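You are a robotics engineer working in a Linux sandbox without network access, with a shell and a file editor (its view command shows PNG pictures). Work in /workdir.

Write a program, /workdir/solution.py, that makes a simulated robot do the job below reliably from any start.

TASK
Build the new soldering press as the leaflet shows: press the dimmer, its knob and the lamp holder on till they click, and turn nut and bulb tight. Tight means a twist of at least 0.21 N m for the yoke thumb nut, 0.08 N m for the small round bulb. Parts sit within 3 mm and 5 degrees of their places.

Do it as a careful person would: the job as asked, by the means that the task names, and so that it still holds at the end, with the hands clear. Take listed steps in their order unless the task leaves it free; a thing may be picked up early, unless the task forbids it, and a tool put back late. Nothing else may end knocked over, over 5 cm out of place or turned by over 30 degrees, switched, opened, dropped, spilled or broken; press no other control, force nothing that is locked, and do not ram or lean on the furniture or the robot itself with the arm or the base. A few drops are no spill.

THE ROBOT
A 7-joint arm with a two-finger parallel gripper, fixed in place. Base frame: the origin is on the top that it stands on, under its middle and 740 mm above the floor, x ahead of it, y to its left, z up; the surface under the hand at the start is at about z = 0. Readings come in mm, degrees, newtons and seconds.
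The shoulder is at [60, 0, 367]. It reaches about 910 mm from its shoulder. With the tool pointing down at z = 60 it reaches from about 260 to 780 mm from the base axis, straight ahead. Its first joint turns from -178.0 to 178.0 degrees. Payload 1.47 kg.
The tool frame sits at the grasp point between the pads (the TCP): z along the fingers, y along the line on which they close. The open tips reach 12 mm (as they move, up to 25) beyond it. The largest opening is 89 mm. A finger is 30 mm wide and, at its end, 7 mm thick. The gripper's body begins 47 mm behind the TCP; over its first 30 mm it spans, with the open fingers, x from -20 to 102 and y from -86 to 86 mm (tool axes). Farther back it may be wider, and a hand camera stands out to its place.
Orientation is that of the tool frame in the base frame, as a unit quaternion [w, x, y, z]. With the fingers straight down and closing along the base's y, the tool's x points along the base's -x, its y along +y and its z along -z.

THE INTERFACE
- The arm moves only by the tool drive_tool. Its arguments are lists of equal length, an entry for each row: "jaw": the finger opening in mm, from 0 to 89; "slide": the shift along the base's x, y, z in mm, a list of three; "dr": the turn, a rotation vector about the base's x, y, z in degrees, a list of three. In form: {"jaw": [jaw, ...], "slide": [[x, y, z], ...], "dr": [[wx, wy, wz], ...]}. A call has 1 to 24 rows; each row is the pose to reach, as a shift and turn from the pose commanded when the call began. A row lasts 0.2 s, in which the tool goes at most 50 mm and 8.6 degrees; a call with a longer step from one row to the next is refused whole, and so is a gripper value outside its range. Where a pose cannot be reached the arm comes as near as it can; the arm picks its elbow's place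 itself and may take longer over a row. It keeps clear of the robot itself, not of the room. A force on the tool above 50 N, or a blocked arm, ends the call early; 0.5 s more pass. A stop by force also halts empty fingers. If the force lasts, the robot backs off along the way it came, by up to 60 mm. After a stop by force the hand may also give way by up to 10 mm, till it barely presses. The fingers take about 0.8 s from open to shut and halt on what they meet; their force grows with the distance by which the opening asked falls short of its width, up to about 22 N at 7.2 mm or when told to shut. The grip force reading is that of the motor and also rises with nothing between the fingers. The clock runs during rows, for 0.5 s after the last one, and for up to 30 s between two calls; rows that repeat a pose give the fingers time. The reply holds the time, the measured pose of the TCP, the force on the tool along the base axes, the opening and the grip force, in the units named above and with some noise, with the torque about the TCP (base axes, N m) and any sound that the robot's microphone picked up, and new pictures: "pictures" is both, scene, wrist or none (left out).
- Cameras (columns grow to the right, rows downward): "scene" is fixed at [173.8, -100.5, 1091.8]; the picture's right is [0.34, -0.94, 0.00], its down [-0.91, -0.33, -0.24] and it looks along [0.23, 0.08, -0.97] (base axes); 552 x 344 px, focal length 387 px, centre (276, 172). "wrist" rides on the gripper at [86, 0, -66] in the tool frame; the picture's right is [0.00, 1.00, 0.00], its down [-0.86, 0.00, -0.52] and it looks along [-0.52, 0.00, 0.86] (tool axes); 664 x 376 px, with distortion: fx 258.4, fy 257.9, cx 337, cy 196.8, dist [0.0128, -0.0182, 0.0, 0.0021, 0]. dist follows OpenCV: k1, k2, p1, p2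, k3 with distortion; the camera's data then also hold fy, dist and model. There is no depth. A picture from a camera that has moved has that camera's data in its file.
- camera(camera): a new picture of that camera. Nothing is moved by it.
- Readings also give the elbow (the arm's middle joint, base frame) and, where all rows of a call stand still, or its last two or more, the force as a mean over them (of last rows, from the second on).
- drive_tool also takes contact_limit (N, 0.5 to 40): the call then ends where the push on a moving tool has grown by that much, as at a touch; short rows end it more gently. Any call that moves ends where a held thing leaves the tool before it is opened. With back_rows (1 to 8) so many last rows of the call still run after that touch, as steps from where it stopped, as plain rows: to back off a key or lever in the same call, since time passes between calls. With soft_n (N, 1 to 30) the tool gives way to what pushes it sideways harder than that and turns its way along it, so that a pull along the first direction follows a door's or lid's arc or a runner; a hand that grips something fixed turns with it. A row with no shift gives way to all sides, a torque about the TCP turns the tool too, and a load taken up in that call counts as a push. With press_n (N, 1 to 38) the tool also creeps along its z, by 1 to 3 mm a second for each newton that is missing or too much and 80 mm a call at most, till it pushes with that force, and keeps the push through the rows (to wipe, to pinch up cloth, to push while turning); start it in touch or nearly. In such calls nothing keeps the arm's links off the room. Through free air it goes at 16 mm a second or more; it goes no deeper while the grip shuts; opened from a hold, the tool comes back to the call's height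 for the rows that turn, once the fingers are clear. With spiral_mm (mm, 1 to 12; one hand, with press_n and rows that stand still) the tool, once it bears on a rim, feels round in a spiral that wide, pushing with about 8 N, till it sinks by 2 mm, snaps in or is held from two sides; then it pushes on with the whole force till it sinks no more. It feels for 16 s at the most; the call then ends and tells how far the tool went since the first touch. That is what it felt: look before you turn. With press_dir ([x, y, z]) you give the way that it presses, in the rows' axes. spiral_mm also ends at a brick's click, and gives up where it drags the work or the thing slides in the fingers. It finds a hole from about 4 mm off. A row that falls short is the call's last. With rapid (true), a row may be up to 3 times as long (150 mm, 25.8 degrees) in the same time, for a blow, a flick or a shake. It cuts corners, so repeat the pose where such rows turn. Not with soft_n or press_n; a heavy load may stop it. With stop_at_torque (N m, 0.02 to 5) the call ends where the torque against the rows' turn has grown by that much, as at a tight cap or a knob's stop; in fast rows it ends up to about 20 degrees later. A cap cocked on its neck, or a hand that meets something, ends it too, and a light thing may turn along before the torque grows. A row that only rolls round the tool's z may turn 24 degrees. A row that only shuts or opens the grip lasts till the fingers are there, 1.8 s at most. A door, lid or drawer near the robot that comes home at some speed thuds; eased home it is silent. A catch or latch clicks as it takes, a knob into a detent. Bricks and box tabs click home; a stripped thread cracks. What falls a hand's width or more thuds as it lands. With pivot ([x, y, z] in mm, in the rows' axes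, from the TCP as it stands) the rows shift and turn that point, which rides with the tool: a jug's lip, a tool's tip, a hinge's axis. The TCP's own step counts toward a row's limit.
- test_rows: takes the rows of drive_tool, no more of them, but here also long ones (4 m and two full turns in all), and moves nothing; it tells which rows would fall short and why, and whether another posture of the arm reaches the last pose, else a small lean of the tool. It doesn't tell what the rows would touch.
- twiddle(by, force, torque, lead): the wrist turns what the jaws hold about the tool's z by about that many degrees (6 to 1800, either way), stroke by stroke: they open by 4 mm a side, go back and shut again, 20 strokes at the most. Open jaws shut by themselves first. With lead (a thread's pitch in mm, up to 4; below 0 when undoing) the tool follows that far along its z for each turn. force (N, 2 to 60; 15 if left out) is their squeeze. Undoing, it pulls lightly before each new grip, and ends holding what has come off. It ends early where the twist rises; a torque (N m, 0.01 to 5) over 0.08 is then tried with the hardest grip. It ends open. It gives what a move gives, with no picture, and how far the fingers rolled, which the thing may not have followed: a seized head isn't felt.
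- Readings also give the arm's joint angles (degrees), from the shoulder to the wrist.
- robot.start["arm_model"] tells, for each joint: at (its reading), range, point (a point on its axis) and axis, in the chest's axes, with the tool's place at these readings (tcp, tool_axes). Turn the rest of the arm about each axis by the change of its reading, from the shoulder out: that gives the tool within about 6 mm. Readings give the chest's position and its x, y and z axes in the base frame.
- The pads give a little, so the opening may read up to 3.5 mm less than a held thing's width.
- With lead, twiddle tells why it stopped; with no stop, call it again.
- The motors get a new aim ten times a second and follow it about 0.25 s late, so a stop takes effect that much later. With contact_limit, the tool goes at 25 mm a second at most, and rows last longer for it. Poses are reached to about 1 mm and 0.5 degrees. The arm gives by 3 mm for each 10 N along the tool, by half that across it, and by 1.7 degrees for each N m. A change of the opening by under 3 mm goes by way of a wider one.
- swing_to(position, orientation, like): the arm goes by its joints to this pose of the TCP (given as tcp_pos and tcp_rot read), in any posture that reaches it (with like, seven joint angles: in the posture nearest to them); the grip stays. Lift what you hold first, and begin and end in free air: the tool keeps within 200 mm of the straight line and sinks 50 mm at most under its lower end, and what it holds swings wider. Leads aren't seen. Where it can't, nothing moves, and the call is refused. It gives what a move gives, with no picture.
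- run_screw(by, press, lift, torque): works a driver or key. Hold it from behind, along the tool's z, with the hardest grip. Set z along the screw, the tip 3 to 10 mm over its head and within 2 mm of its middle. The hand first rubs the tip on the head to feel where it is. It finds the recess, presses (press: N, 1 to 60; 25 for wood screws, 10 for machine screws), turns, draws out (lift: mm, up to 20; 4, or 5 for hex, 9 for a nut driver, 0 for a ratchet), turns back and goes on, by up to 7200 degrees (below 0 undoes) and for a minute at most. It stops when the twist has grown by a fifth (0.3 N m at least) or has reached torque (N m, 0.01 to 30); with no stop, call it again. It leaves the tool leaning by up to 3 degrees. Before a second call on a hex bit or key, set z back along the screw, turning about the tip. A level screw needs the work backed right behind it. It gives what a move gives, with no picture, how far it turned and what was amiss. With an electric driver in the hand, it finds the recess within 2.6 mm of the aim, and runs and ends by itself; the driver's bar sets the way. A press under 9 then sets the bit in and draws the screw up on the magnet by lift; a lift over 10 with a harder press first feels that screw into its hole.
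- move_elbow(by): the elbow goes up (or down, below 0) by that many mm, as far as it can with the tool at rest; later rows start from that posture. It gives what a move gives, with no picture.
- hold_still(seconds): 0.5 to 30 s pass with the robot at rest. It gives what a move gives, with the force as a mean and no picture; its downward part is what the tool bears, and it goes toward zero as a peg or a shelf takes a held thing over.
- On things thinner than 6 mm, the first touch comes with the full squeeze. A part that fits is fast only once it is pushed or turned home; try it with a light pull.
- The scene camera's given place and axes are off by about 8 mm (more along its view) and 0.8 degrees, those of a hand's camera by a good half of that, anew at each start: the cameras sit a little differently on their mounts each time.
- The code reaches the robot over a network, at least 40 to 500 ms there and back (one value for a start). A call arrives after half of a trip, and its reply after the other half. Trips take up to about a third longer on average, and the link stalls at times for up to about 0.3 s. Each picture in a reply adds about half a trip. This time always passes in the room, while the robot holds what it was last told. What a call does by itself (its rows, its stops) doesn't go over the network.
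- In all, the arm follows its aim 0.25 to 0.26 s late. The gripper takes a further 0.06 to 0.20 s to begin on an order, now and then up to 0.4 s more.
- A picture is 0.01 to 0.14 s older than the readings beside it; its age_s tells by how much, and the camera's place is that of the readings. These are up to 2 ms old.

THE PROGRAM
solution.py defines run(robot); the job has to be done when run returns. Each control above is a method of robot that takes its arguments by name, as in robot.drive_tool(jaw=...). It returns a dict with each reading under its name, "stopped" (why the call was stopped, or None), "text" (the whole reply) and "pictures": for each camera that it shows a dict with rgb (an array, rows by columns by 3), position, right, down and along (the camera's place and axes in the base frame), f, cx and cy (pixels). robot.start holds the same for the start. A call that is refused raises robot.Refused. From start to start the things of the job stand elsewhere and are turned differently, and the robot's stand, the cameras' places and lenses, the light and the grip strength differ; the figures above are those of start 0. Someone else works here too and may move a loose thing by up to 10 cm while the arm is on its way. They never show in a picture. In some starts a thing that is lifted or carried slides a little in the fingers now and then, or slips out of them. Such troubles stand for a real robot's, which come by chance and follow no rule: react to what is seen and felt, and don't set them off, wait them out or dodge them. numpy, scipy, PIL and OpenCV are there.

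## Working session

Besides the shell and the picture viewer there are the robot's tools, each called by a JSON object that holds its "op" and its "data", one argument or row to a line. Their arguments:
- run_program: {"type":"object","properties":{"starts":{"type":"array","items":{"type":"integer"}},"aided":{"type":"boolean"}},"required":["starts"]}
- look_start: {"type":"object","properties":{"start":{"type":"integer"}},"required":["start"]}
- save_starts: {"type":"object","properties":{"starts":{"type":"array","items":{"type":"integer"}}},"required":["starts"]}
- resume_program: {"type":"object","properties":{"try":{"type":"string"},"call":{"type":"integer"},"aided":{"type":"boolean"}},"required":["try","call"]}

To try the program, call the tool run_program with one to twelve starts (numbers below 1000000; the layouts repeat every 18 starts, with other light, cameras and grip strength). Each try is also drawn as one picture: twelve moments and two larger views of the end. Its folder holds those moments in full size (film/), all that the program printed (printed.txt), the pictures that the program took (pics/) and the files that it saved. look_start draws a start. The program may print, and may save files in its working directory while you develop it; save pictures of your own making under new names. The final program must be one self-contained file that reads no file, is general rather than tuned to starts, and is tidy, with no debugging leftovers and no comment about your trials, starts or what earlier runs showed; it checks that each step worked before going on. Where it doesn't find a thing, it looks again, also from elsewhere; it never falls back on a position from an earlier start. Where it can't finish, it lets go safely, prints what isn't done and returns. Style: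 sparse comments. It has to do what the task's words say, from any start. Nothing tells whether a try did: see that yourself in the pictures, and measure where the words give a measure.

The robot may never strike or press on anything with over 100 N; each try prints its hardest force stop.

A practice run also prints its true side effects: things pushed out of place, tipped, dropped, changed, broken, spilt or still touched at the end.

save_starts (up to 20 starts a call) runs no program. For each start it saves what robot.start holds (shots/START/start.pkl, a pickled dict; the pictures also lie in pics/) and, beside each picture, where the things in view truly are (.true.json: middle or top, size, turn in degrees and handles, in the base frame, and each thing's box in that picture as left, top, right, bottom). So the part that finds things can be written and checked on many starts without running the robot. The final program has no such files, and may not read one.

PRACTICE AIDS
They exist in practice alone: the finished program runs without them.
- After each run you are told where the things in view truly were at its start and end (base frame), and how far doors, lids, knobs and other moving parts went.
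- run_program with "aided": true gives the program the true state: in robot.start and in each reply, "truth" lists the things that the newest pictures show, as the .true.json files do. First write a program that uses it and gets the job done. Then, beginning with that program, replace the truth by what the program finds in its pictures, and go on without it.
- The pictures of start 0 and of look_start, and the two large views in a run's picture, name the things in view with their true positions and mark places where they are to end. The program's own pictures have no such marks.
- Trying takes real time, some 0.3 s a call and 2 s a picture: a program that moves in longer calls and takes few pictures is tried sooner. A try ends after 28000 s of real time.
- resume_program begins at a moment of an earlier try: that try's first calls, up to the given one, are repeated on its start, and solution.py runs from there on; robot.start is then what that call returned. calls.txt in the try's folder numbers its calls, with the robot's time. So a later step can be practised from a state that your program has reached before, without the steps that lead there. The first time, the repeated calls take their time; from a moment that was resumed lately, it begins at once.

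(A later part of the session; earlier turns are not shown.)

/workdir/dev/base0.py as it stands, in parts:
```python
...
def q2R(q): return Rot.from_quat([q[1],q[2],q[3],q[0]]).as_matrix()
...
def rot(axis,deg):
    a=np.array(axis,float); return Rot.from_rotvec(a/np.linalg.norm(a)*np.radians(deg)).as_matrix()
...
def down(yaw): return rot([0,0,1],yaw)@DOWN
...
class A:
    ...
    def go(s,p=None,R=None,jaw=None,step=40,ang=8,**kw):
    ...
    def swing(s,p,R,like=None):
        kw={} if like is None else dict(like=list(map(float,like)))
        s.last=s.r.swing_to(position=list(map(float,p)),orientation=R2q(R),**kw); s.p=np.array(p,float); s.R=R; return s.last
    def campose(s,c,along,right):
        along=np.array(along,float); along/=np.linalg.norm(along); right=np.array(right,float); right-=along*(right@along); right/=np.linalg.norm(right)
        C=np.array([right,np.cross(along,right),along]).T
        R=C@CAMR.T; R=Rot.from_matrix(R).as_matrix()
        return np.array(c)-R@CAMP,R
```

View /workdir/runs/002_start0/film.png

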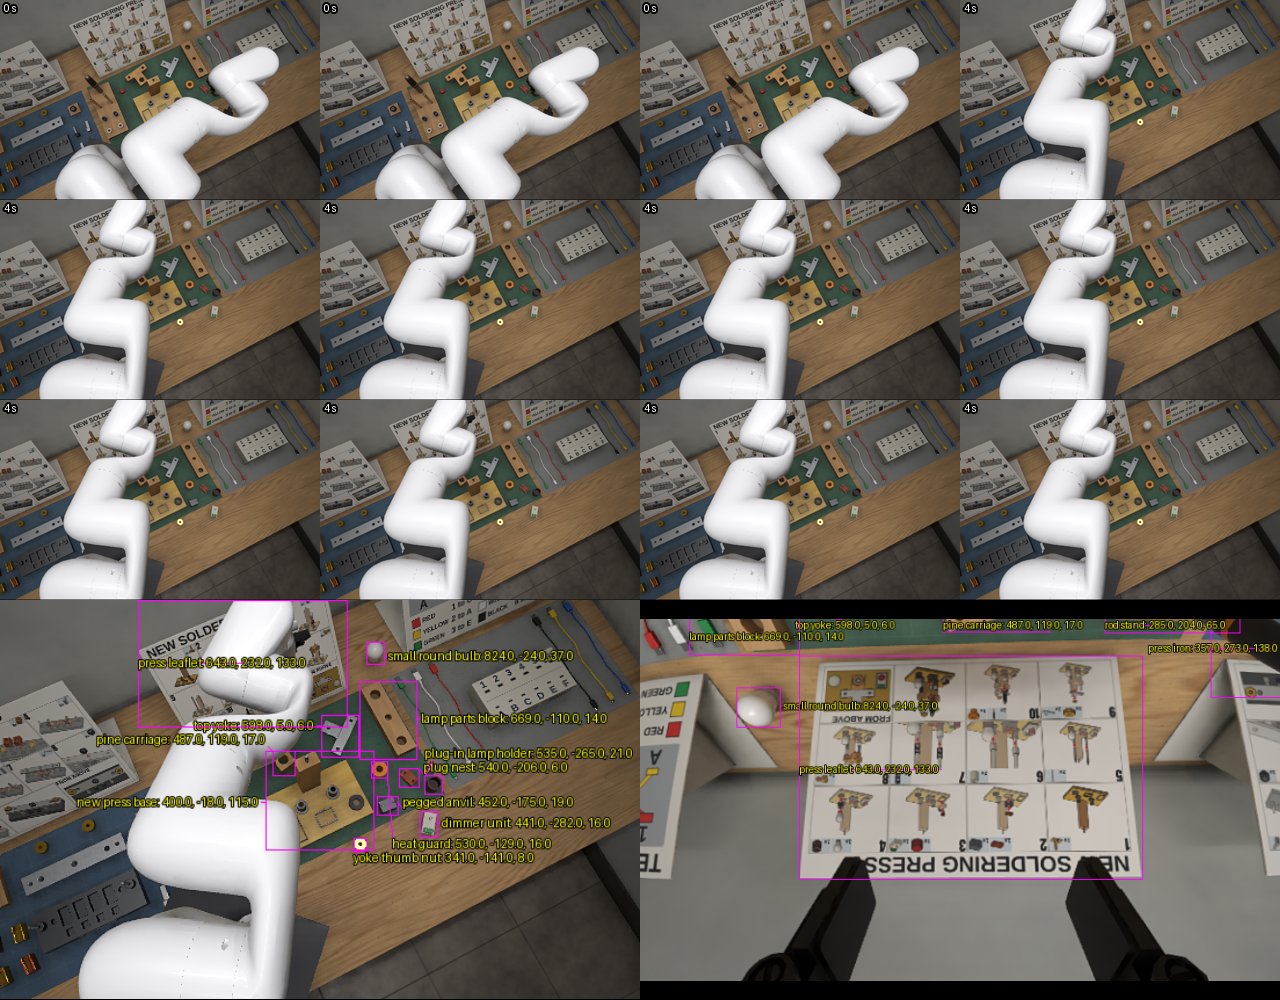

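```bash
cd /workdir; cat dev/base0.py > solution.py; cat >> solution.py <<'EOF'
def run(robot):
    a=A(robot)
    u=np.array([.7071,-.7071,0]); b=np.array([.7071,.7071,0]); O=np.array([643.,232,0])-96*b
    up=b*np.sin(np.radians(35))+np.array([0,0,np.cos(np.radians(35))]); n=np.cross(up,u)
    r=a.go([430,-250,450])
    c=O+up*260-n*330
    a.go(*a.campose(c,n+np.array([0,0,-.2]),-u))
    for h,xs,tilt in ((255,(-150,-50,50,150),0),(165,(150,50,-50,-150),-.15),(85,(-100,-50,50,150),-.4)):
        for x in xs:
            al=n+np.array([0,0,tilt]); al/=np.linalg.norm(al)
            c=O+up*h+u*x-al*(150-tilt*40)
            p,R=a.campose(c,al,-u)
            a.go(p,R); r=robot.hold_still(seconds=.5); robot.camera(camera='wrist')
EOF
cat > dev/cam.py <<'EOF'
import json,numpy as np,cv2
def load(path):
    c=json.load(open(path[:-4]+'.json')); c={k:(np.array(v) if isinstance(v,list) else v) for k,v in c.items()}
    c['rgb']=cv2.imread(path)[:,:,::-1].copy(); return c
def proj(c,P):
    Q=(np.asarray(P,float)-c['position'])@np.array([c['right'],c['down'],c['along']]).T
    x=Q[...,0]/Q[...,2]; y=Q[...,1]/Q[...,2]
    if 'dist' in c:
        k1,k2,p1,p2,k3=c['dist']; r2=x*x+y*y; g=1+k1*r2+k2*r2*r2+k3*r2**3
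        x,y=x*g+2*p1*x*y+p2*(r2+2*x*x),y*g+p1*(r2+2*y*y)+2*p2*x*y
    return np.stack([c['cx']+c['f']*x,c['cy']+c.get('fy',c['f'])*y],-1)
def rect(c,O,u,v,w,h,s):
    X,Y=np.meshgrid(np.arange(0,w,1/s),np.arange(0,h,1/s))
    m=proj(c,O+X[...,None]*u+Y[...,None]*v).astype(np.float32)
    return cv2.remap(c['rgb'],m[...,0],m[...,1],cv2.INTER_CUBIC)
EOF
```

```text
(no output)
```

{"op": "run_program", "data": {
  "starts": [0]
}}

```text
start 0: the program ran to its end; ended at 36 s after 38 calls; force stops 0; side effects: none; picture: runs/003_start0/film.png
truly, at the start (base frame, mm): pegged anvil middle [452.0, -175.0, 19.0], turned -51.0 degrees; plug nest middle [540.0, -206.0, 6.0], turned 63.0 degrees; guide rod middle [284.0, 242.0, 103.0], turned -47.0 degrees; nylon spacer middle [193.0, 156.0, 43.0], turned -47.0 degrees; return spring middle [237.0, 197.0, 50.0], turned -47.0 degrees; guide rod middle [322.0, 201.0, 103.0], turned -47.0 degrees; nylon spacer middle [231.0, 115.0, 43.0], turned -47.0 degrees; return spring middle [275.0, 156.0, 50.0], turned -47.0 degrees; pine carriage middle [487.0, 119.0, 17.0], turned -34.0 degrees; top yoke middle [598.0, 5.0, 6.0], turned -6.0 degrees; heat guard middle [530.0, -129.0, 16.0], turned -160.0 degrees; press iron middle [357.0, 273.0, 138.0], turned -47.0 degrees; yoke thumb nut middle [341.0, -141.0, 8.0], turned -97.0 degrees; dimmer unit middle [441.0, -282.0, 16.0], turned 96.0 degrees; heat knob middle [396.0, 178.0, 9.0], turned -141.0 degrees; plug-in lamp holder middle [535.0, -265.0, 21.0], turned -106.0 degrees
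truly, at the end (base frame, mm): pegged anvil middle [452.0, -175.0, 19.0], turned -51.0 degrees; plug nest middle [540.0, -206.0, 6.0], turned 63.0 degrees; guide rod middle [284.0, 242.0, 103.0], turned -47.0 degrees; return spring middle [237.0, 197.0, 50.0], turned -47.0 degrees; guide rod middle [322.0, 201.0, 103.0], turned -47.0 degrees; pine carriage middle [487.0, 119.0, 17.0], turned -34.0 degrees; top yoke middle [598.0, 5.0, 6.0], turned -6.0 degrees; heat guard middle [530.0, -129.0, 16.0], turned -160.0 degrees; press iron middle [357.0, 273.0, 138.0], turned -47.0 degrees; yoke thumb nut middle [341.0, -141.0, 8.0], turned -97.0 degrees; dimmer unit middle [441.0, -282.0, 16.0], turned 96.0 degrees; plug-in lamp holder middle [535.0, -265.0, 21.0], turned -106.0 degrees; small round bulb middle [824.0, -24.0, 37.0], turned -157.0 degrees; press leaflet middle [643.0, 232.0, 133.0], turned -45.0 degrees; lamp parts block middle [669.0, -110.0, 14.0], turned -45.0 degrees; green wide plug middle [785.0, -111.0, 4.0], turned -45.0 degrees
```

```bash
cd /workdir; cat > dev/leaf.py <<'EOF'
import sys,glob; sys.path.insert(0,'dev')
from cam import *
u=np.array([.7071,-.7071,0]); b=np.array([.7071,.7071,0]); O=np.array([643.,232,0])-96*b
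up=b*np.sin(np.radians(35))+np.array([0,0,np.cos(np.radians(35))])
fs=sorted(glob.glob('runs/003_start0/pics/*wrist.png'))[1:]
rows=[]
for k,(h,xs) in enumerate(((255,(0,1,2,3)),(160,(7,6,5,4)),(65,(8,9,10,11)))):
    ims=[]
    for j,i in enumerate(xs):
        c=load(fs[i]); x=-153+102*j
        ims.append(rect(c,O+up*(h+55)+u*(x-57),u,-up,114,114,6))
    W=np.vstack([np.hstack(ims[:2]),np.hstack(ims[2:])])
    cv2.imwrite(f'v/leaf{k}.png',W[:,:,::-1])
EOF
python3 dev/leaf.py
```

```text
(no output)
```

View /workdir/v/leaf0.png

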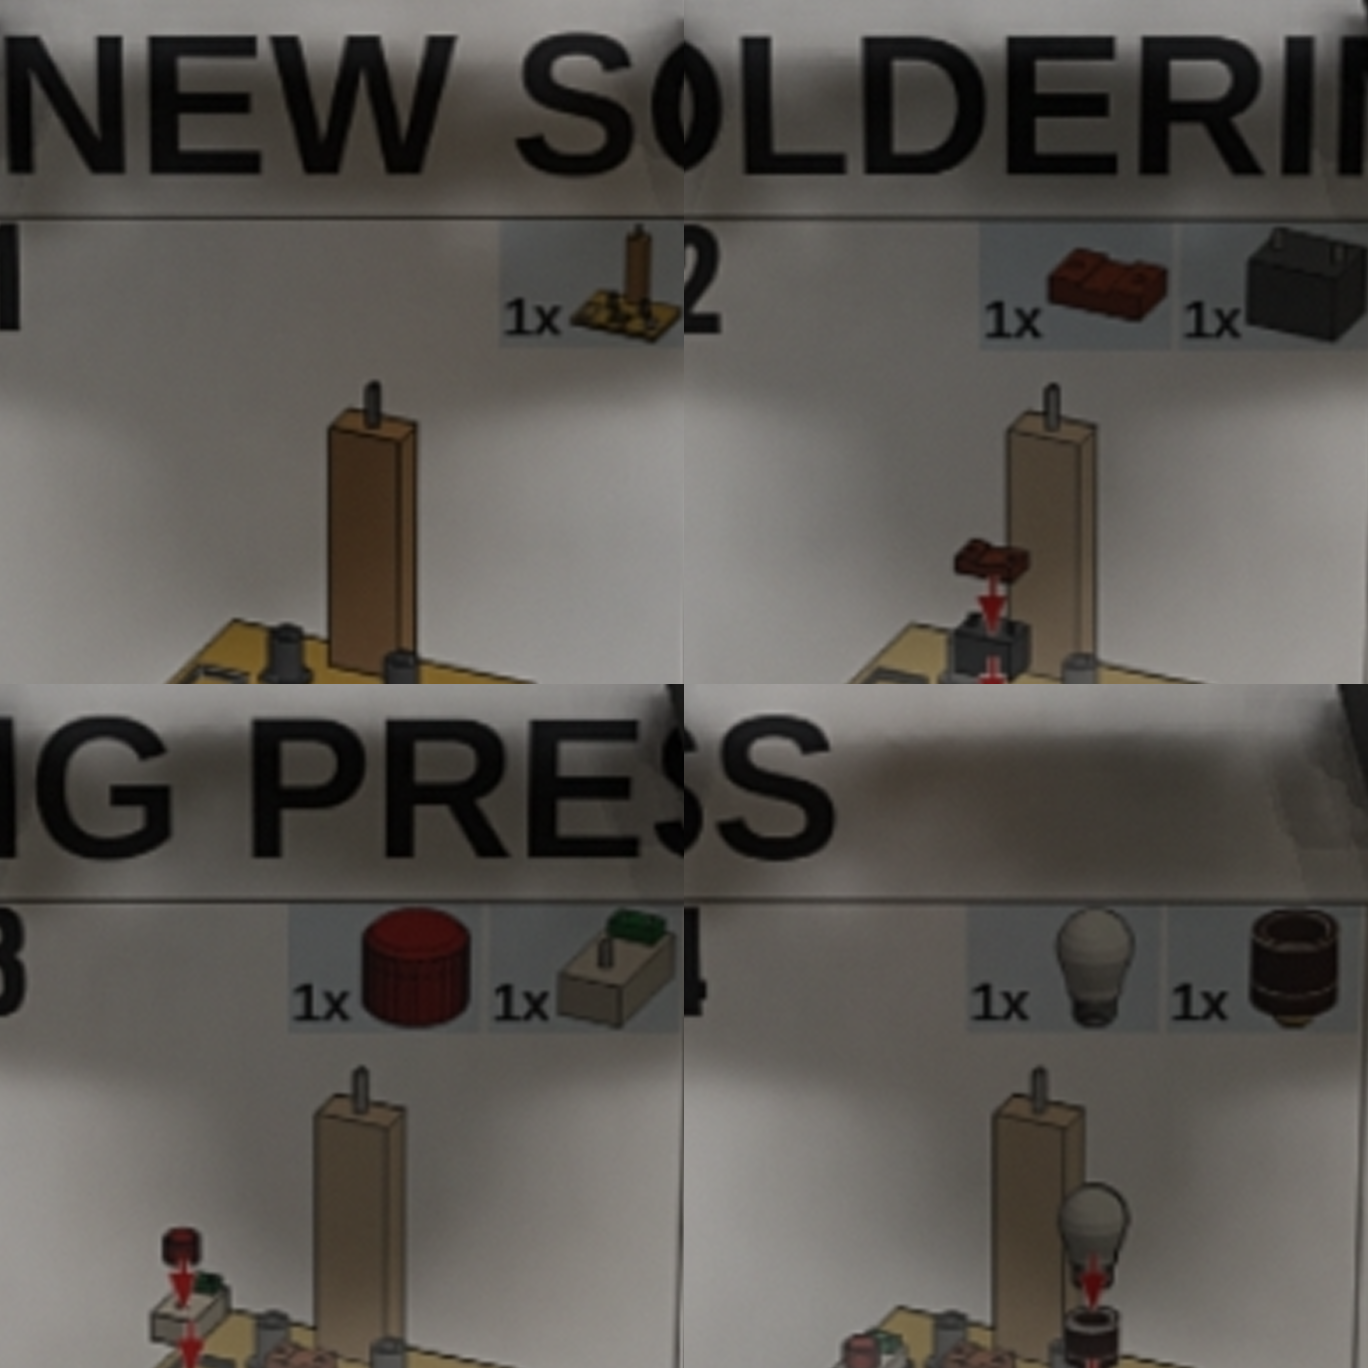

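View /workdir/v/leaf1.png

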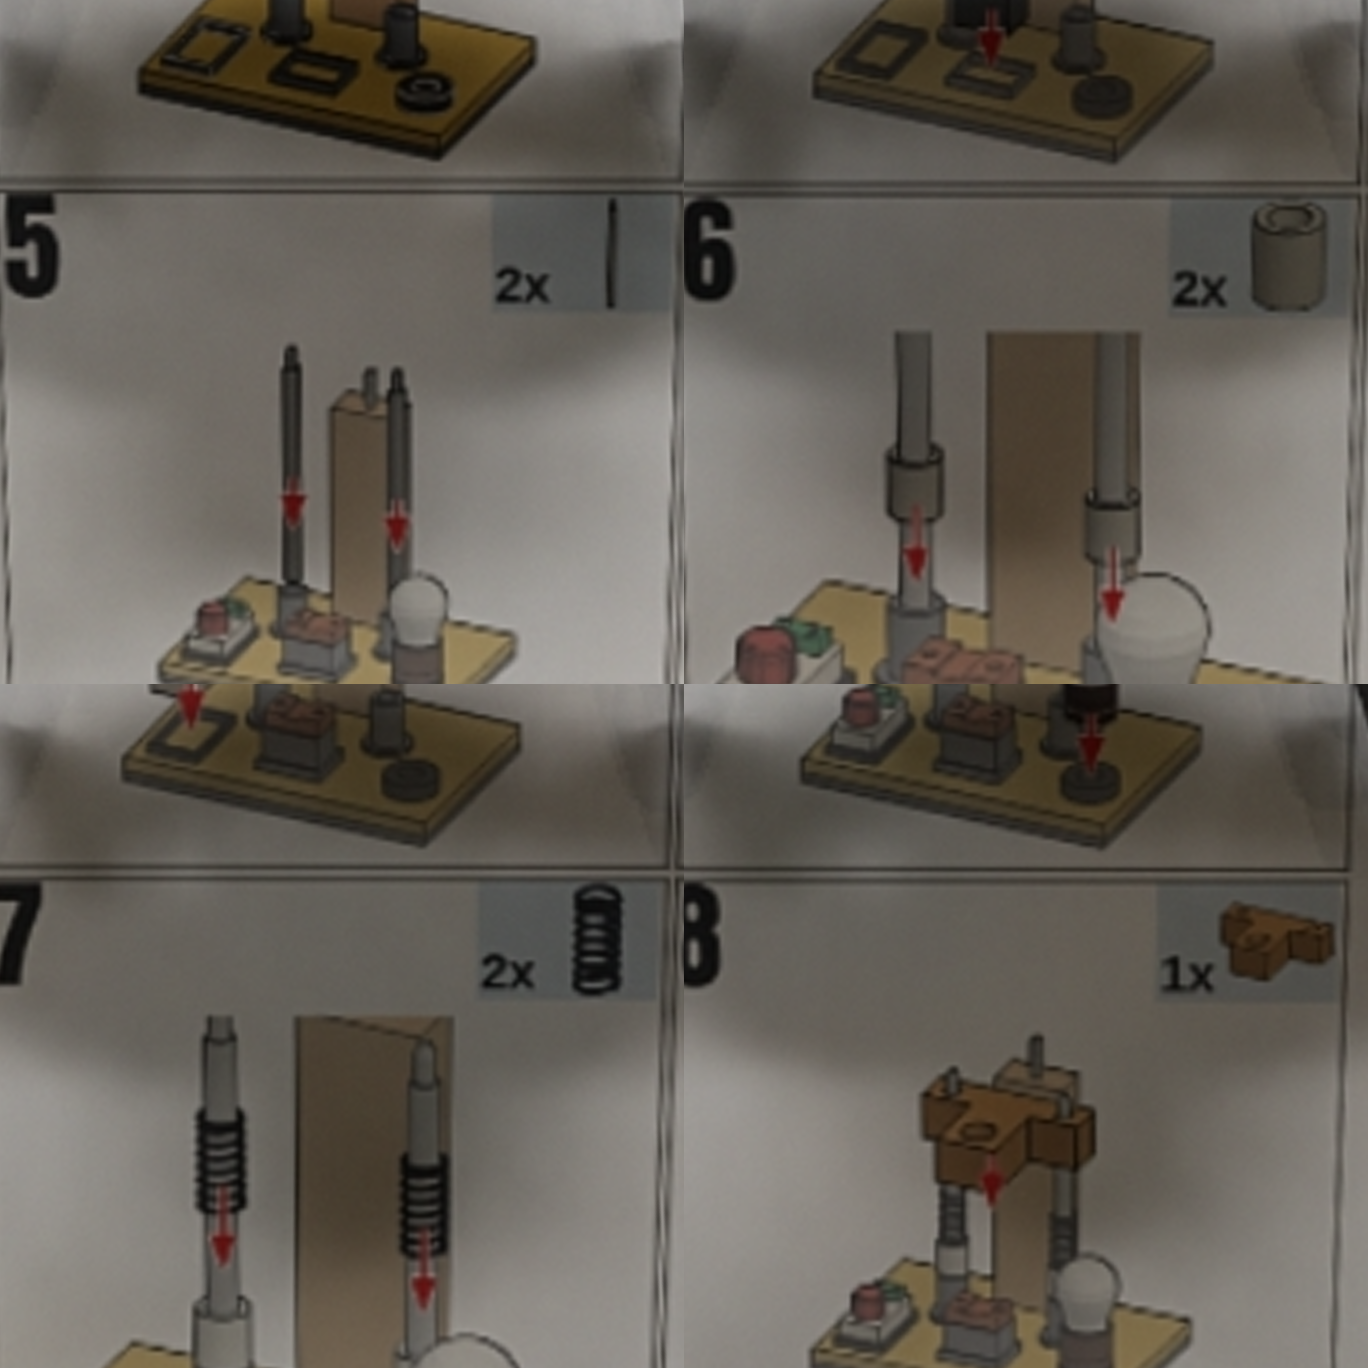

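View /workdir/v/leaf2.png

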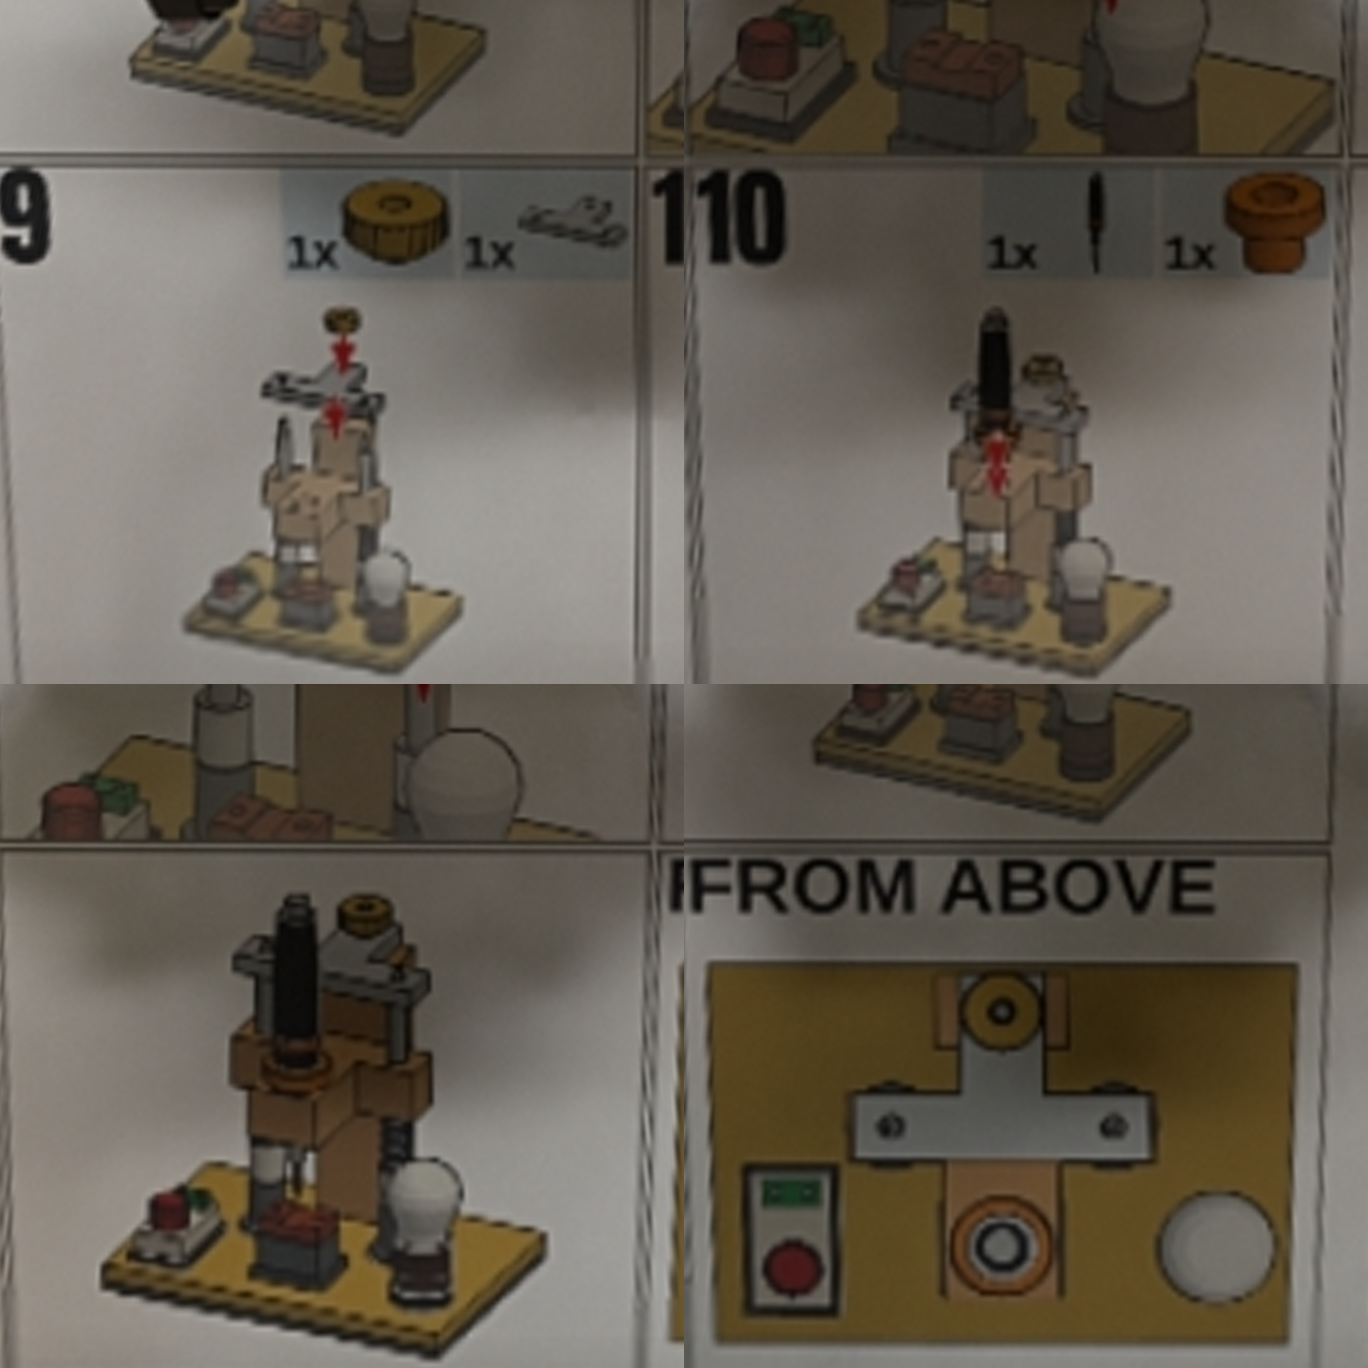

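```bash
cd /workdir
cat dev/base0.py > solution.py; cat >> solution.py <<'EOF'
def run(robot):
    a=A(robot); log=[]
    def rec(tag):
        r=robot.hold_still(seconds=.5); c=robot.camera(camera='scene')['pictures']['scene']; w=robot.camera(camera='wrist')['pictures']['wrist']
        print(tag,np.round(a.p,1),r['text'].replace('\n','; ')[:330])
        log.append(dict(tag=tag,r={k:v for k,v in r.items()},scene=c,wrist=w))
    a.go([450,-200,450],down(60))
    a.go([450,-100,500],down(170))
    a.go([450,-50,550],down(180))
    Rh=rot([0,1,0],-90)@down(180)
    a.go([520,0,640],rot([0,1,0],-60)@down(180))
    c=robot.start['pictures']['scene']
    Rc=np.array([-c['along'],c['right'],-c['down']]).T
    Rc[:,1]=np.cross(Rc[:,2],Rc[:,0]); Rc=Rot.from_matrix(Rc).as_matrix()
    P=c['position']+c['along']*440-c['down']*150
    print(P,Rc)
    try:
        a.swing(P,Rc)
    except robot.Refused as e: print('ref',e)
    for j in (89,50,20,0):
        a.go(jaw=j); rec(('top',j))
    for ang in (90,180):
        a.go(R=Rc@rot([0,0,1],ang*.9-10)); a.go(R=Rc@rot([0,0,1],min(ang,170)))
        for j in (89,20):
            a.go(jaw=j); rec((ang,j))
    pickle.dump(log,open('log.pkl','wb'))
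EOF
```

```text
(no output)
```

{"op": "run_program", "data": {
  "starts": [0]
}}

```text
start 0: the program ran to its end; ended at 36 s after 41 calls; force stops 0; side effects: none; picture: runs/004_start0/film.png
truly, at the start (base frame, mm): pegged anvil middle [452.0, -175.0, 19.0], turned -51.0 degrees; plug nest middle [540.0, -206.0, 6.0], turned 63.0 degrees; guide rod middle [284.0, 242.0, 103.0], turned -47.0 degrees; nylon spacer middle [193.0, 156.0, 43.0], turned -47.0 degrees; return spring middle [237.0, 197.0, 50.0], turned -47.0 degrees; guide rod middle [322.0, 201.0, 103.0], turned -47.0 degrees; nylon spacer middle [231.0, 115.0, 43.0], turned -47.0 degrees; return spring middle [275.0, 156.0, 50.0], turned -47.0 degrees; pine carriage middle [487.0, 119.0, 17.0], turned -34.0 degrees; top yoke middle [598.0, 5.0, 6.0], turned -6.0 degrees; heat guard middle [530.0, -129.0, 16.0], turned -160.0 degrees; press iron middle [357.0, 273.0, 138.0], turned -47.0 degrees; yoke thumb nut middle [341.0, -141.0, 8.0], turned -97.0 degrees; dimmer unit middle [441.0, -282.0, 16.0], turned 96.0 degrees; heat knob middle [396.0, 178.0, 9.0], turned -141.0 degrees; plug-in lamp holder middle [535.0, -265.0, 21.0], turned -106.0 degrees
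truly, at the end (base frame, mm): pegged anvil middle [452.0, -175.0, 19.0], turned -51.0 degrees; plug nest middle [540.0, -206.0, 6.0], turned 63.0 degrees; guide rod middle [284.0, 242.0, 103.0], turned -47.0 degrees; nylon spacer middle [193.0, 156.0, 43.0], turned -47.0 degrees; return spring middle [237.0, 197.0, 50.0], turned -47.0 degrees; guide rod middle [322.0, 201.0, 103.0], turned -47.0 degrees; nylon spacer middle [231.0, 115.0, 43.0], turned -47.0 degrees; return spring middle [275.0, 156.0, 50.0], turned -47.0 degrees; pine carriage middle [487.0, 119.0, 17.0], turned -34.0 degrees; heat guard middle [530.0, -129.0, 16.0], turned -160.0 degrees; press iron middle [357.0, 273.0, 138.0], turned -47.0 degrees; dimmer unit middle [441.0, -282.0, 16.0], turned 96.0 degrees; plug-in lamp holder middle [535.0, -265.0, 21.0], turned -106.0 degrees
0) [520.   0. 640.] t: 13.0; tcp_pos: [520.3, -0.1, 639.8]; tcp_rot: [0.0, 0.867, -0.001, 0.499]; ft_force: [0.5, 0.5, 0.0]; mean force: [-0.11, 0.01, 0.02]; ft_torque: [-0.01, 0.01, -0.04]; opening: 50.0; grasp_force: 0.0; joint angles: [1.4, -37.3, -1.1, 129.1, -1.8, 28.4, 1.5]; elbow: [-74.7, -4.3, 632.5]; chest position: [0.0, 0.1, 367.1]; ches
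('top', 20) [520.   0. 640.] t: 15.4; tcp_pos: [520.3, -0.1, 639.7]; tcp_rot: [0.0, 0.867, -0.001, 0.499]; ft_force: [0.4, 0.9, 0.1]; mean force: [-0.19, 0.04, 0.11]; ft_torque: [0.04, 0.03, 0.0]; opening: 20.1; grasp_force: 0.1; joint angles: [1.4, -37.3, -1.1, 129.1, -1.8, 28.4, 1.5]; elbow: [-74.7, -4.3, 632.5]; chest position: [0.0, 0.1, 367.1]; chest a
('top', 0) [520.   0. 640.] t: 17.6; tcp_pos: [520.2, -0.1, 640.1]; tcp_rot: [0.0, 0.867, -0.001, 0.499]; ft_force: [-0.5, -1.7, 1.0]; mean force: [-0.24, -0.14, 0.19]; ft_torque: [0.01, 0.03, -0.04]; opening: 0.0; grasp_force: 18.0; joint angles: [1.4, -37.3, -1.1, 129.1, -1.8, 28.5, 1.4]; elbow: [-74.7, -4.3, 632.5]; chest position: [0.0, 0.1, 367.1]; ch
(90, 89) [520.   0. 640.] t: 24.4; tcp_pos: [519.2, -0.2, 639.6]; tcp_rot: [0.645, -0.503, 0.355, -0.452]; ft_force: [1.0, 0.0, -0.3]; mean force: [-0.16, -0.02, 0.36]; ft_torque: [0.02, 0.02, 0.01]; opening: 88.7; grasp_force: 0.1; joint angles: [79.9, -72.6, -46.9, 150.5, 27.9, -39.9, 11.8]; elbow: [48.1, -271.0, 486.2]; chest position: [0.0, 0.1, 367.
(90, 20) [520.   0. 640.] t: 27.2; tcp_pos: [519.3, -0.2, 639.5]; tcp_rot: [0.645, -0.503, 0.355, -0.452]; ft_force: [-0.2, 0.7, -0.1]; mean force: [-0.23, -0.03, 0.0]; ft_torque: [-0.01, -0.01, 0.01]; opening: 20.2; grasp_force: 0.0; joint angles: [79.9, -72.6, -46.9, 150.5, 27.9, -40.0, 11.8]; elbow: [48.1, -271.0, 486.2]; chest position: [0.0, 0.1, 36
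(180, 89) [520.   0. 640.] t: 33.1; tcp_pos: [519.6, -0.4, 639.7]; tcp_rot: [0.786, -0.158, 0.594, 0.069]; ft_force: [0.3, -0.2, 0.7]; mean force: [-0.09, 0.03, 0.18]; ft_torque: [0.0, 0.0, 0.0]; opening: 88.7; grasp_force: 0.1; joint angles: [102.1, -91.2, -38.8, 145.0, 46.4, -55.7, 56.2]; elbow: [154.6, -281.0, 401.7]; chest position: [0.0, 0.1, 367.1];
(180, 20) [520.   0. 640.] t: 35.8; tcp_pos: [519.6, -0.4, 639.7]; tcp_rot: [0.786, -0.158, 0.594, 0.069]; ft_force: [0.1, 0.0, 0.6]; mean force: [0.09, -0.13, -0.05]; ft_torque: [0.05, -0.01, -0.01]; opening: 20.4; grasp_force: 0.0; joint angles: [102.1, -91.2, -38.8, 145.1, 46.3, -55.7, 56.2]; elbow: [154.6, -281.0, 401.7]; chest position: [0.0, 0.1, 36
```

```bash
cd /workdir; cat runs/004*/printed.txt
```

```text
[411.141 -14.701 701.391] [[-2.28406335e-01  3.39892404e-01  9.12306801e-01]
 [-8.26022869e-02 -9.40464327e-01  3.29702459e-01]
 [ 9.70055364e-01 -5.24979758e-05  2.42883900e-01]]
ref it found no way there; nothing moved
('top', 89) [520.   0. 640.] t: 10.6; tcp_pos: [520.3, -0.1, 639.8]; tcp_rot: [0.0, 0.867, -0.001, 0.499]; ft_force: [-0.2, 0.5, -0.3]; mean force: [0.05, 0.04, -0.05]; ft_torque: [0.0, -0.03, 0.0]; opening: 88.9; grasp_force: 0.0; joint angles: [1.4, -37.3, -1.1, 129.1, -1.8, 28.5, 1.5]; elbow: [-74.7, -4.3, 632.5]; chest position: [0.0, 0.1, 367.1]; chest
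('top', 50) [520.   0. 640.] t: 13.0; tcp_pos: [520.3, -0.1, 639.8]; tcp_rot: [0.0, 0.867, -0.001, 0.499]; ft_force: [0.5, 0.5, 0.0]; mean force: [-0.11, 0.01, 0.02]; ft_torque: [-0.01, 0.01, -0.04]; opening: 50.0; grasp_force: 0.0; joint angles: [1.4, -37.3, -1.1, 129.1, -1.8, 28.4, 1.5]; elbow: [-74.7, -4.3, 632.5]; chest position: [0.0, 0.1, 367.1]; ches
('top', 20) [520.   0. 640.] t: 15.4; tcp_pos: [520.3, -0.1, 639.7]; tcp_rot: [0.0, 0.867, -0.001, 0.499]; ft_force: [0.4, 0.9, 0.1]; mean force: [-0.19, 0.04, 0.11]; ft_torque: [0.04, 0.03, 0.0]; opening: 20.1; grasp_force: 0.1; joint angles: [1.4, -37.3, -1.1, 129.1, -1.8, 28.4, 1.5]; elbow: [-74.7, -4.3, 632.5]; chest position: [0.0, 0.1, 367.1]; chest a
('top', 0) [520.   0. 640.] t: 17.6; tcp_pos: [520.2, -0.1, 640.1]; tcp_rot: [0.0, 0.867, -0.001, 0.499]; ft_force: [-0.5, -1.7, 1.0]; mean force: [-0.24, -0.14, 0.19]; ft_torque: [0.01, 0.03, -0.04]; opening: 0.0; grasp_force: 18.0; joint angles: [1.4, -37.3, -1.1, 129.1, -1.8, 28.5, 1.4]; elbow: [-74.7, -4.3, 632.5]; chest position: [0.0, 0.1, 367.1]; ch
(90, 89) [520.   0. 640.] t: 24.4; tcp_pos: [519.2, -0.2, 639.6]; tcp_rot: [0.645, -0.503, 0.355, -0.452]; ft_force: [1.0, 0.0, -0.3]; mean force: [-0.16, -0.02, 0.36]; ft_torque: [0.02, 0.02, 0.01]; opening: 88.7; grasp_force: 0.1; joint angles: [79.9, -72.6, -46.9, 150.5, 27.9, -39.9, 11.8]; elbow: [48.1, -271.0, 486.2]; chest position: [0.0, 0.1, 367.
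(90, 20) [520.   0. 640.] t: 27.2; tcp_pos: [519.3, -0.2, 639.5]; tcp_rot: [0.645, -0.503, 0.355, -0.452]; ft_force: [-0.2, 0.7, -0.1]; mean force: [-0.23, -0.03, 0.0]; ft_torque: [-0.01, -0.01, 0.01]; opening: 20.2; grasp_force: 0.0; joint angles: [79.9, -72.6, -46.9, 150.5, 27.9, -40.0, 11.8]; elbow: [48.1, -271.0, 486.2]; chest position: [0.0, 0.1, 36
(180, 89) [520.   0. 640.] t: 33.1; tcp_pos: [519.6, -0.4, 639.7]; tcp_rot: [0.786, -0.158, 0.594, 0.069]; ft_force: [0.3, -0.2, 0.7]; mean force: [-0.09, 0.03, 0.18]; ft_torque: [0.0, 0.0, 0.0]; opening: 88.7; grasp_force: 0.1; joint angles: [102.1, -91.2, -38.8, 145.0, 46.4, -55.7, 56.2]; elbow: [154.6, -281.0, 401.7]; chest position: [0.0, 0.1, 367.1];
(180, 20) [520.   0. 640.] t: 35.8; tcp_pos: [519.6, -0.4, 639.7]; tcp_rot: [0.786, -0.158, 0.594, 0.069]; ft_force: [0.1, 0.0, 0.6]; mean force: [0.09, -0.13, -0.05]; ft_torque: [0.05, -0.01, -0.01]; opening: 20.4; grasp_force: 0.0; joint angles: [102.1, -91.2, -38.8, 145.1, 46.3, -55.7, 56.2]; elbow: [154.6, -281.0, 401.7]; chest position: [0.0, 0.1, 36
```

```bash
cd /workdir; cat > dev/fk0.py <<'EOF'
import pickle,numpy as np
from scipy.spatial.transform import Rotation as Rot
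np.set_printoptions(precision=2,suppress=True)
for s in (0,1,4):
    d=pickle.load(open(f'shots/{s}/start.pkl','rb')); m=d['arm_model']
    P=np.array(m['point']);A=np.array(m['axis']);A/=np.linalg.norm(A,axis=1)[:,None];t=np.array(m['tcp']);T=np.array(m['tool_axes']).T
    for i in range(7):
        R=Rot.from_rotvec(-A[i]*m['at'][i],degrees=True).as_matrix()
        t=P[i]+R@(t-P[i]);T=R@T
        for k in range(i+1,7): P[k]=P[i]+R@(P[k]-P[i]);A[k]=R@A[k]
    print(np.hstack([P,A]),t,T,m['range'])
EOF
python3 dev/fk0.py; python3 -c "
import pickle,numpy as np,cv2
L=pickle.load(open('runs/004_start0/log.pkl','rb'))
ims=[L[i]['scene']['rgb'] for i in (0,2,4,6)]+[cv2.resize(L[i]['wrist']['rgb'],(552,344)) for i in (0,2)]
cv2.imwrite('v/a.png',np.vstack([np.hstack(ims[:3]),np.hstack(ims[3:])])[:,:,::-1])"
```

```text
[[ 60.     0.     0.     0.     0.     1.  ]
 [ 60.     0.     0.     0.     1.     0.  ]
 [ 60.01  -0.04 292.99   0.    -0.     1.  ]
 [112.52  -0.02 293.07  -0.     1.    -0.  ]
 [ 35.09   0.   635.54   0.    -0.     1.  ]
 [ 35.09   0.   635.54  -0.     1.     0.  ]
 [-40.96  -0.06 732.57   0.    -0.     1.  ]] [-40.91  -0.13 882.37] [[-1.  0.  0.]
 [-0. -1. -0.]
 [ 0. -0.  1.]] [[-175.0, 175.0], [-116.0, 118.0], [-175.0, 175.0], [-3.0, 181.0], [-175.0, 175.0], [-95.0, 178.0], [-175.0, 175.0]]
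[[ 60.     0.     0.     0.     0.     1.  ]
 [ 60.     0.     0.     0.     1.     0.  ]
 [ 59.97   0.03 293.05  -0.    -0.     1.  ]
 [112.52   0.08 293.01   0.     1.     0.  ]
 [ 34.99  -0.01 635.52  -0.    -0.     1.  ]
 [ 34.99  -0.01 635.52   0.     1.     0.  ]
 [-41.01  -0.02 732.53   0.    -0.     1.  ]] [-41.03  -0.05 882.33] [[-1. -0.  0.]
 [ 0. -1. -0.]
 [ 0. -0.  1.]] [[-175.0, 175.0], [-116.0, 118.0], [-175.0, 175.0], [-3.0, 181.0], [-175.0, 175.0], [-95.0, 178.0], [-175.0, 175.0]]
[[ 60.     0.     0.     0.     0.     1.  ]
 [ 60.     0.     0.    -0.     1.     0.  ]
 [ 60.01  -0.   293.     0.     0.     1.  ]
 [112.55   0.01 293.05  -0.     1.    -0.  ]
 [ 35.13  -0.07 635.52   0.    -0.     1.  ]
 [ 35.13  -0.07 635.52  -0.     1.    -0.  ]
 [-40.88  -0.03 732.53   0.     0.     1.  ]] [-40.87  -0.04 882.33] [[-1.  0.  0.]
 [-0. -1.  0.]
 [ 0.  0.  1.]] [[-175.0, 175.0], [-116.0, 118.0], [-175.0, 175.0], [-3.0, 181.0], [-175.0, 175.0], [-95.0, 178.0], [-175.0, 175.0]]
```

View /workdir/v/a.png

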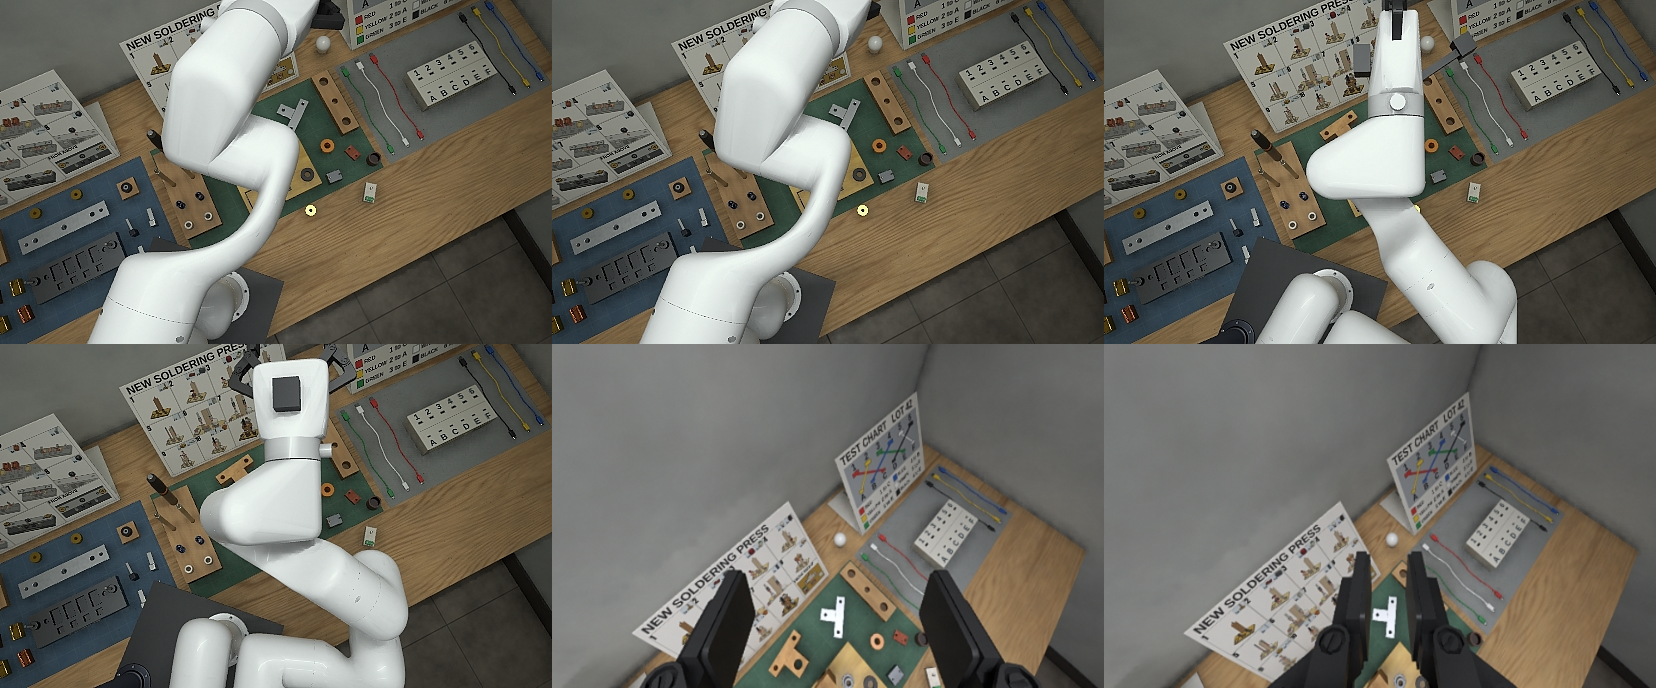

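```bash
cd /workdir; cat dev/base0.py > solution.py; cat >> solution.py <<'EOF'
def run(robot):
    a=A(robot); log=[]
    def rec(tag,w=False):
        r=a.go(pictures='both' if w else 'scene')
        log.append(dict(tag=tag,r=r))
    a.go([400,-300,330],down(0))
    a.go([594,-428,300],down(33))
    for yaw in (33,123,213,303):
        a.go(R=down(yaw))
        for j in (89,45,12):
            a.go(jaw=j); rec((yaw,j),yaw==33)
    a.go([400,-400,200],down(140)); a.go([400,-400,45])
    for j in (89,70,50,35,20,10,2):
        a.go([400,-400,32],jaw=j); a.go()
        r=robot.drive_tool(jaw=[j]*12,slide=[[0,0,-2*(i+1)] for i in range(12)],dr=[[0,0,0]]*12,contact_limit=2)
        r2=robot.hold_still(seconds=.5)
        print(j,r['stopped'],r['tcp_pos'],r['ft_force'],r2['tcp_pos'],r2['mean force'],r2['opening'])
        if j==89: print(r['text'])
        r=robot.drive_tool(jaw=[j],slide=[[0,0,10]],dr=[[0,0,0]]); print(r['tcp_pos'])
        a.p=np.array(r['tcp_pos'])
    pickle.dump(log,open('log.pkl','wb'))
EOF
```

```text
(no output)
```

{"op": "run_program", "data": {
  "starts": [12]
}}

```text
start 12: the program ran to its end; ended at 95 s after 67 calls; force stops 0; side effects: none; picture: runs/005_start12/film.png
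truly, at the start (base frame, mm): pegged anvil middle [277.0, -183.0, 19.0], turned 61.0 degrees; plug nest middle [509.0, 103.0, 6.0], turned -14.0 degrees; guide rod middle [338.0, 152.0, 103.0], turned -36.0 degrees; nylon spacer middle [265.0, 50.0, 43.0], turned -36.0 degrees; return spring middle [300.0, 99.0, 50.0], turned -36.0 degrees; guide rod middle [384.0, 119.0, 103.0], turned -36.0 degrees; nylon spacer middle [311.0, 17.0, 43.0], turned -36.0 degrees; return spring middle [346.0, 66.0, 50.0], turned -36.0 degrees; pine carriage middle [609.0, 6.0, 17.0], turned 160.0 degrees; top yoke middle [440.0, -260.0, 6.0], turned 127.0 degrees; heat guard middle [677.0, -70.0, 16.0], turned 131.0 degrees; press iron middle [405.0, 196.0, 138.0], turned -36.0 degrees; yoke thumb nut middle [377.0, -177.0, 8.0], turned 147.0 degrees; dimmer unit middle [495.0, -377.0, 16.0], turned -116.0 degrees; heat knob middle [583.0, -245.0, 9.0], turned 30.0 degrees; plug-in lamp holder middle [634.0, -146.0, 21.0], turned -28.0 degrees
truly, at the end (base frame, mm): pegged anvil middle [277.0, -183.0, 19.0], turned 61.0 degrees; plug nest middle [509.0, 103.0, 6.0], turned -14.0 degrees; guide rod middle [338.0, 152.0, 103.0], turned -36.0 degrees; nylon spacer middle [265.0, 50.0, 43.0], turned -36.0 degrees; return spring middle [300.0, 99.0, 50.0], turned -36.0 degrees; guide rod middle [384.0, 119.0, 103.0], turned -36.0 degrees; nylon spacer middle [311.0, 17.0, 43.0], turned -36.0 degrees; return spring middle [346.0, 66.0, 50.0], turned -36.0 degrees; pine carriage middle [609.0, 6.0, 17.0], turned 160.0 degrees; top yoke middle [440.0, -260.0, 6.0], turned 127.0 degrees; heat guard middle [677.0, -70.0, 16.0], turned 131.0 degrees; press iron middle [405.0, 196.0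, 138.0], turned -36.0 degrees; yoke thumb nut middle [377.0, -177.0, 8.0], turned 147.0 degrees; dimmer unit middle [495.0, -377.0, 16.0], turned -116.0 degrees; heat knob middle [583.0, -245.0, 9.0], turned 30.0 degrees; plug-in lamp holder middle [634.0, -146.0, 21.0], turned -28.0 degrees
89 stopped in row 12: the force on the tool changed by as much as was asked; the commanded pose now lies on the row's line, as far along as the tool got [400.7, -399.1, 12.6] [0.0, 0.3, 0.2] [399.3, -399.8, 12.5] [-0.1, -0.04, 0.41] 88.8
t: 54.9
tcp_pos: [400.7, -399.1, 12.6]
tcp_rot: [0.0, 0.94, -0.34, -0.001]
ft_force: [0.0, 0.3, 0.2]
ft_torque: [-0.02, 0.0, -0.01]
opening: 88.8
grasp_force: 0.4
joint angles: [-69.9, 46.6, 19.3, 111.0, -31.2, 27.6, 11.7]
elbow: [162.2, -224.8, 531.2]
joints allow a turn about the tool's z of: [220.0, -210.0]
chest position: [-0.1, -0.0, 366.9]
chest axes: [[1.0, 0.0, 0.0], [0.0, 1.0, 0.0], [0.0, 0.0, 1.0]]
stopped in row 12: the force on the tool changed by as much as was asked; the commanded pose now lies on the row's line, as far along as the tool got
[399.6, -400.1, 22.0]
70 stopped in row 9: the force on the tool changed by as much as was asked; the commanded pose now lies on the row's line, as far along as the tool got [400.3, -399.8, 18.9] [-0.9, 0.1, 0.2] [400.4, -399.9, 18.9] [0.14, 0.23, 0.02] 69.8
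[399.9, -400.3, 28.8]
50 stopped in row 7: the force on the tool changed by as much as was asked; the commanded pose now lies on the row's line, as far along as the tool got [400.7, -399.4, 22.9] [-0.6, 0.3, 1.2] [399.4, -399.7, 23.0] [0.32, -0.35, 0.23] 49.8
[400.4, -399.7, 33.2]
35 stopped in row 6: the force on the tool changed by as much as was asked; the commanded pose now lies on the row's line, as far along as the tool got [401.0, -399.6, 24.6] [-0.3, 0.5, 0.8] [399.5, -399.6, 24.8] [0.33, 0.06, 0.46] 34.7
[400.3, -399.5, 33.9]
20 stopped in row 6: the force on the tool changed by as much as was asked; the commanded pose now lies on the row's line, as far along as the tool got [400.0, -399.6, 25.3] [0.5, 0.1, 1.1] [400.1, -399.7, 25.3] [0.06, 0.3, 0.33] 19.7
[398.8, -399.6, 35.2]
10 stopped in row 5: the force on the tool changed by as much as was asked; the commanded pose now lies on the row's line, as far along as the tool got [400.6, -400.5, 25.3] [-0.4, 0.3, 0.8] [400.6, -400.5, 25.3] [0.01, -0.09, 0.18] 9.6
[400.9, -400.8, 34.5]
2 stopped in row 6: the force on the tool changed by as much as was asked; the commanded pose now lies on the row's line, as far along as the tool got [400.0, -399.7, 24.8] [-0.2, 0.0, 0.5] [400.2, -399.7, 24.8] [0.12, 0.0, 0.33] 1.1
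[399.5, -399.9, 34.4]
```

```bash
cd /workdir; cat > dev/gripview.py <<'EOF'
import sys; sys.path.insert(0,'dev')
from cam import *; from base0 import q2R
import pickle
L=pickle.load(open('runs/005_start12/log.pkl','rb'))
ims=[]
for i in (0,2,3,6,9,11):
    r=L[i]['r']; c=r['pictures']['scene']; p=np.array(r['tcp_pos']); R=q2R(r['tcp_rot'])
    ax=R[:,1] if abs(R[:,1]@c['right'])>.7 else R[:,0]
    im=rect(c,p-ax*130-R[:,2]*200,ax,R[:,2],260,240,2).copy()
    for k in range(-120,130,20):
        cv2.line(im,(260+2*k,0),(260+2*k,480),(0,255,255) if k==0 else (0,110,0),1) if k%40==0 else 0
    for k in range(-200,40,40): cv2.line(im,(0,400+2*k),(520,400+2*k),(0,255,255) if k==0 else (0,110,0),1)
    cv2.putText(im,str(L[i]['tag'])+(' y' if ax@R[:,1]>.5 else ' x'),(5,470),0,.7,(255,255,0),2)
    ims.append(im)
cv2.imwrite('v/a.png',np.vstack([np.hstack(ims[:3]),np.hstack(ims[3:])])[:,:,::-1])
EOF
python3 dev/gripview.py
```

```text
(no output)
```

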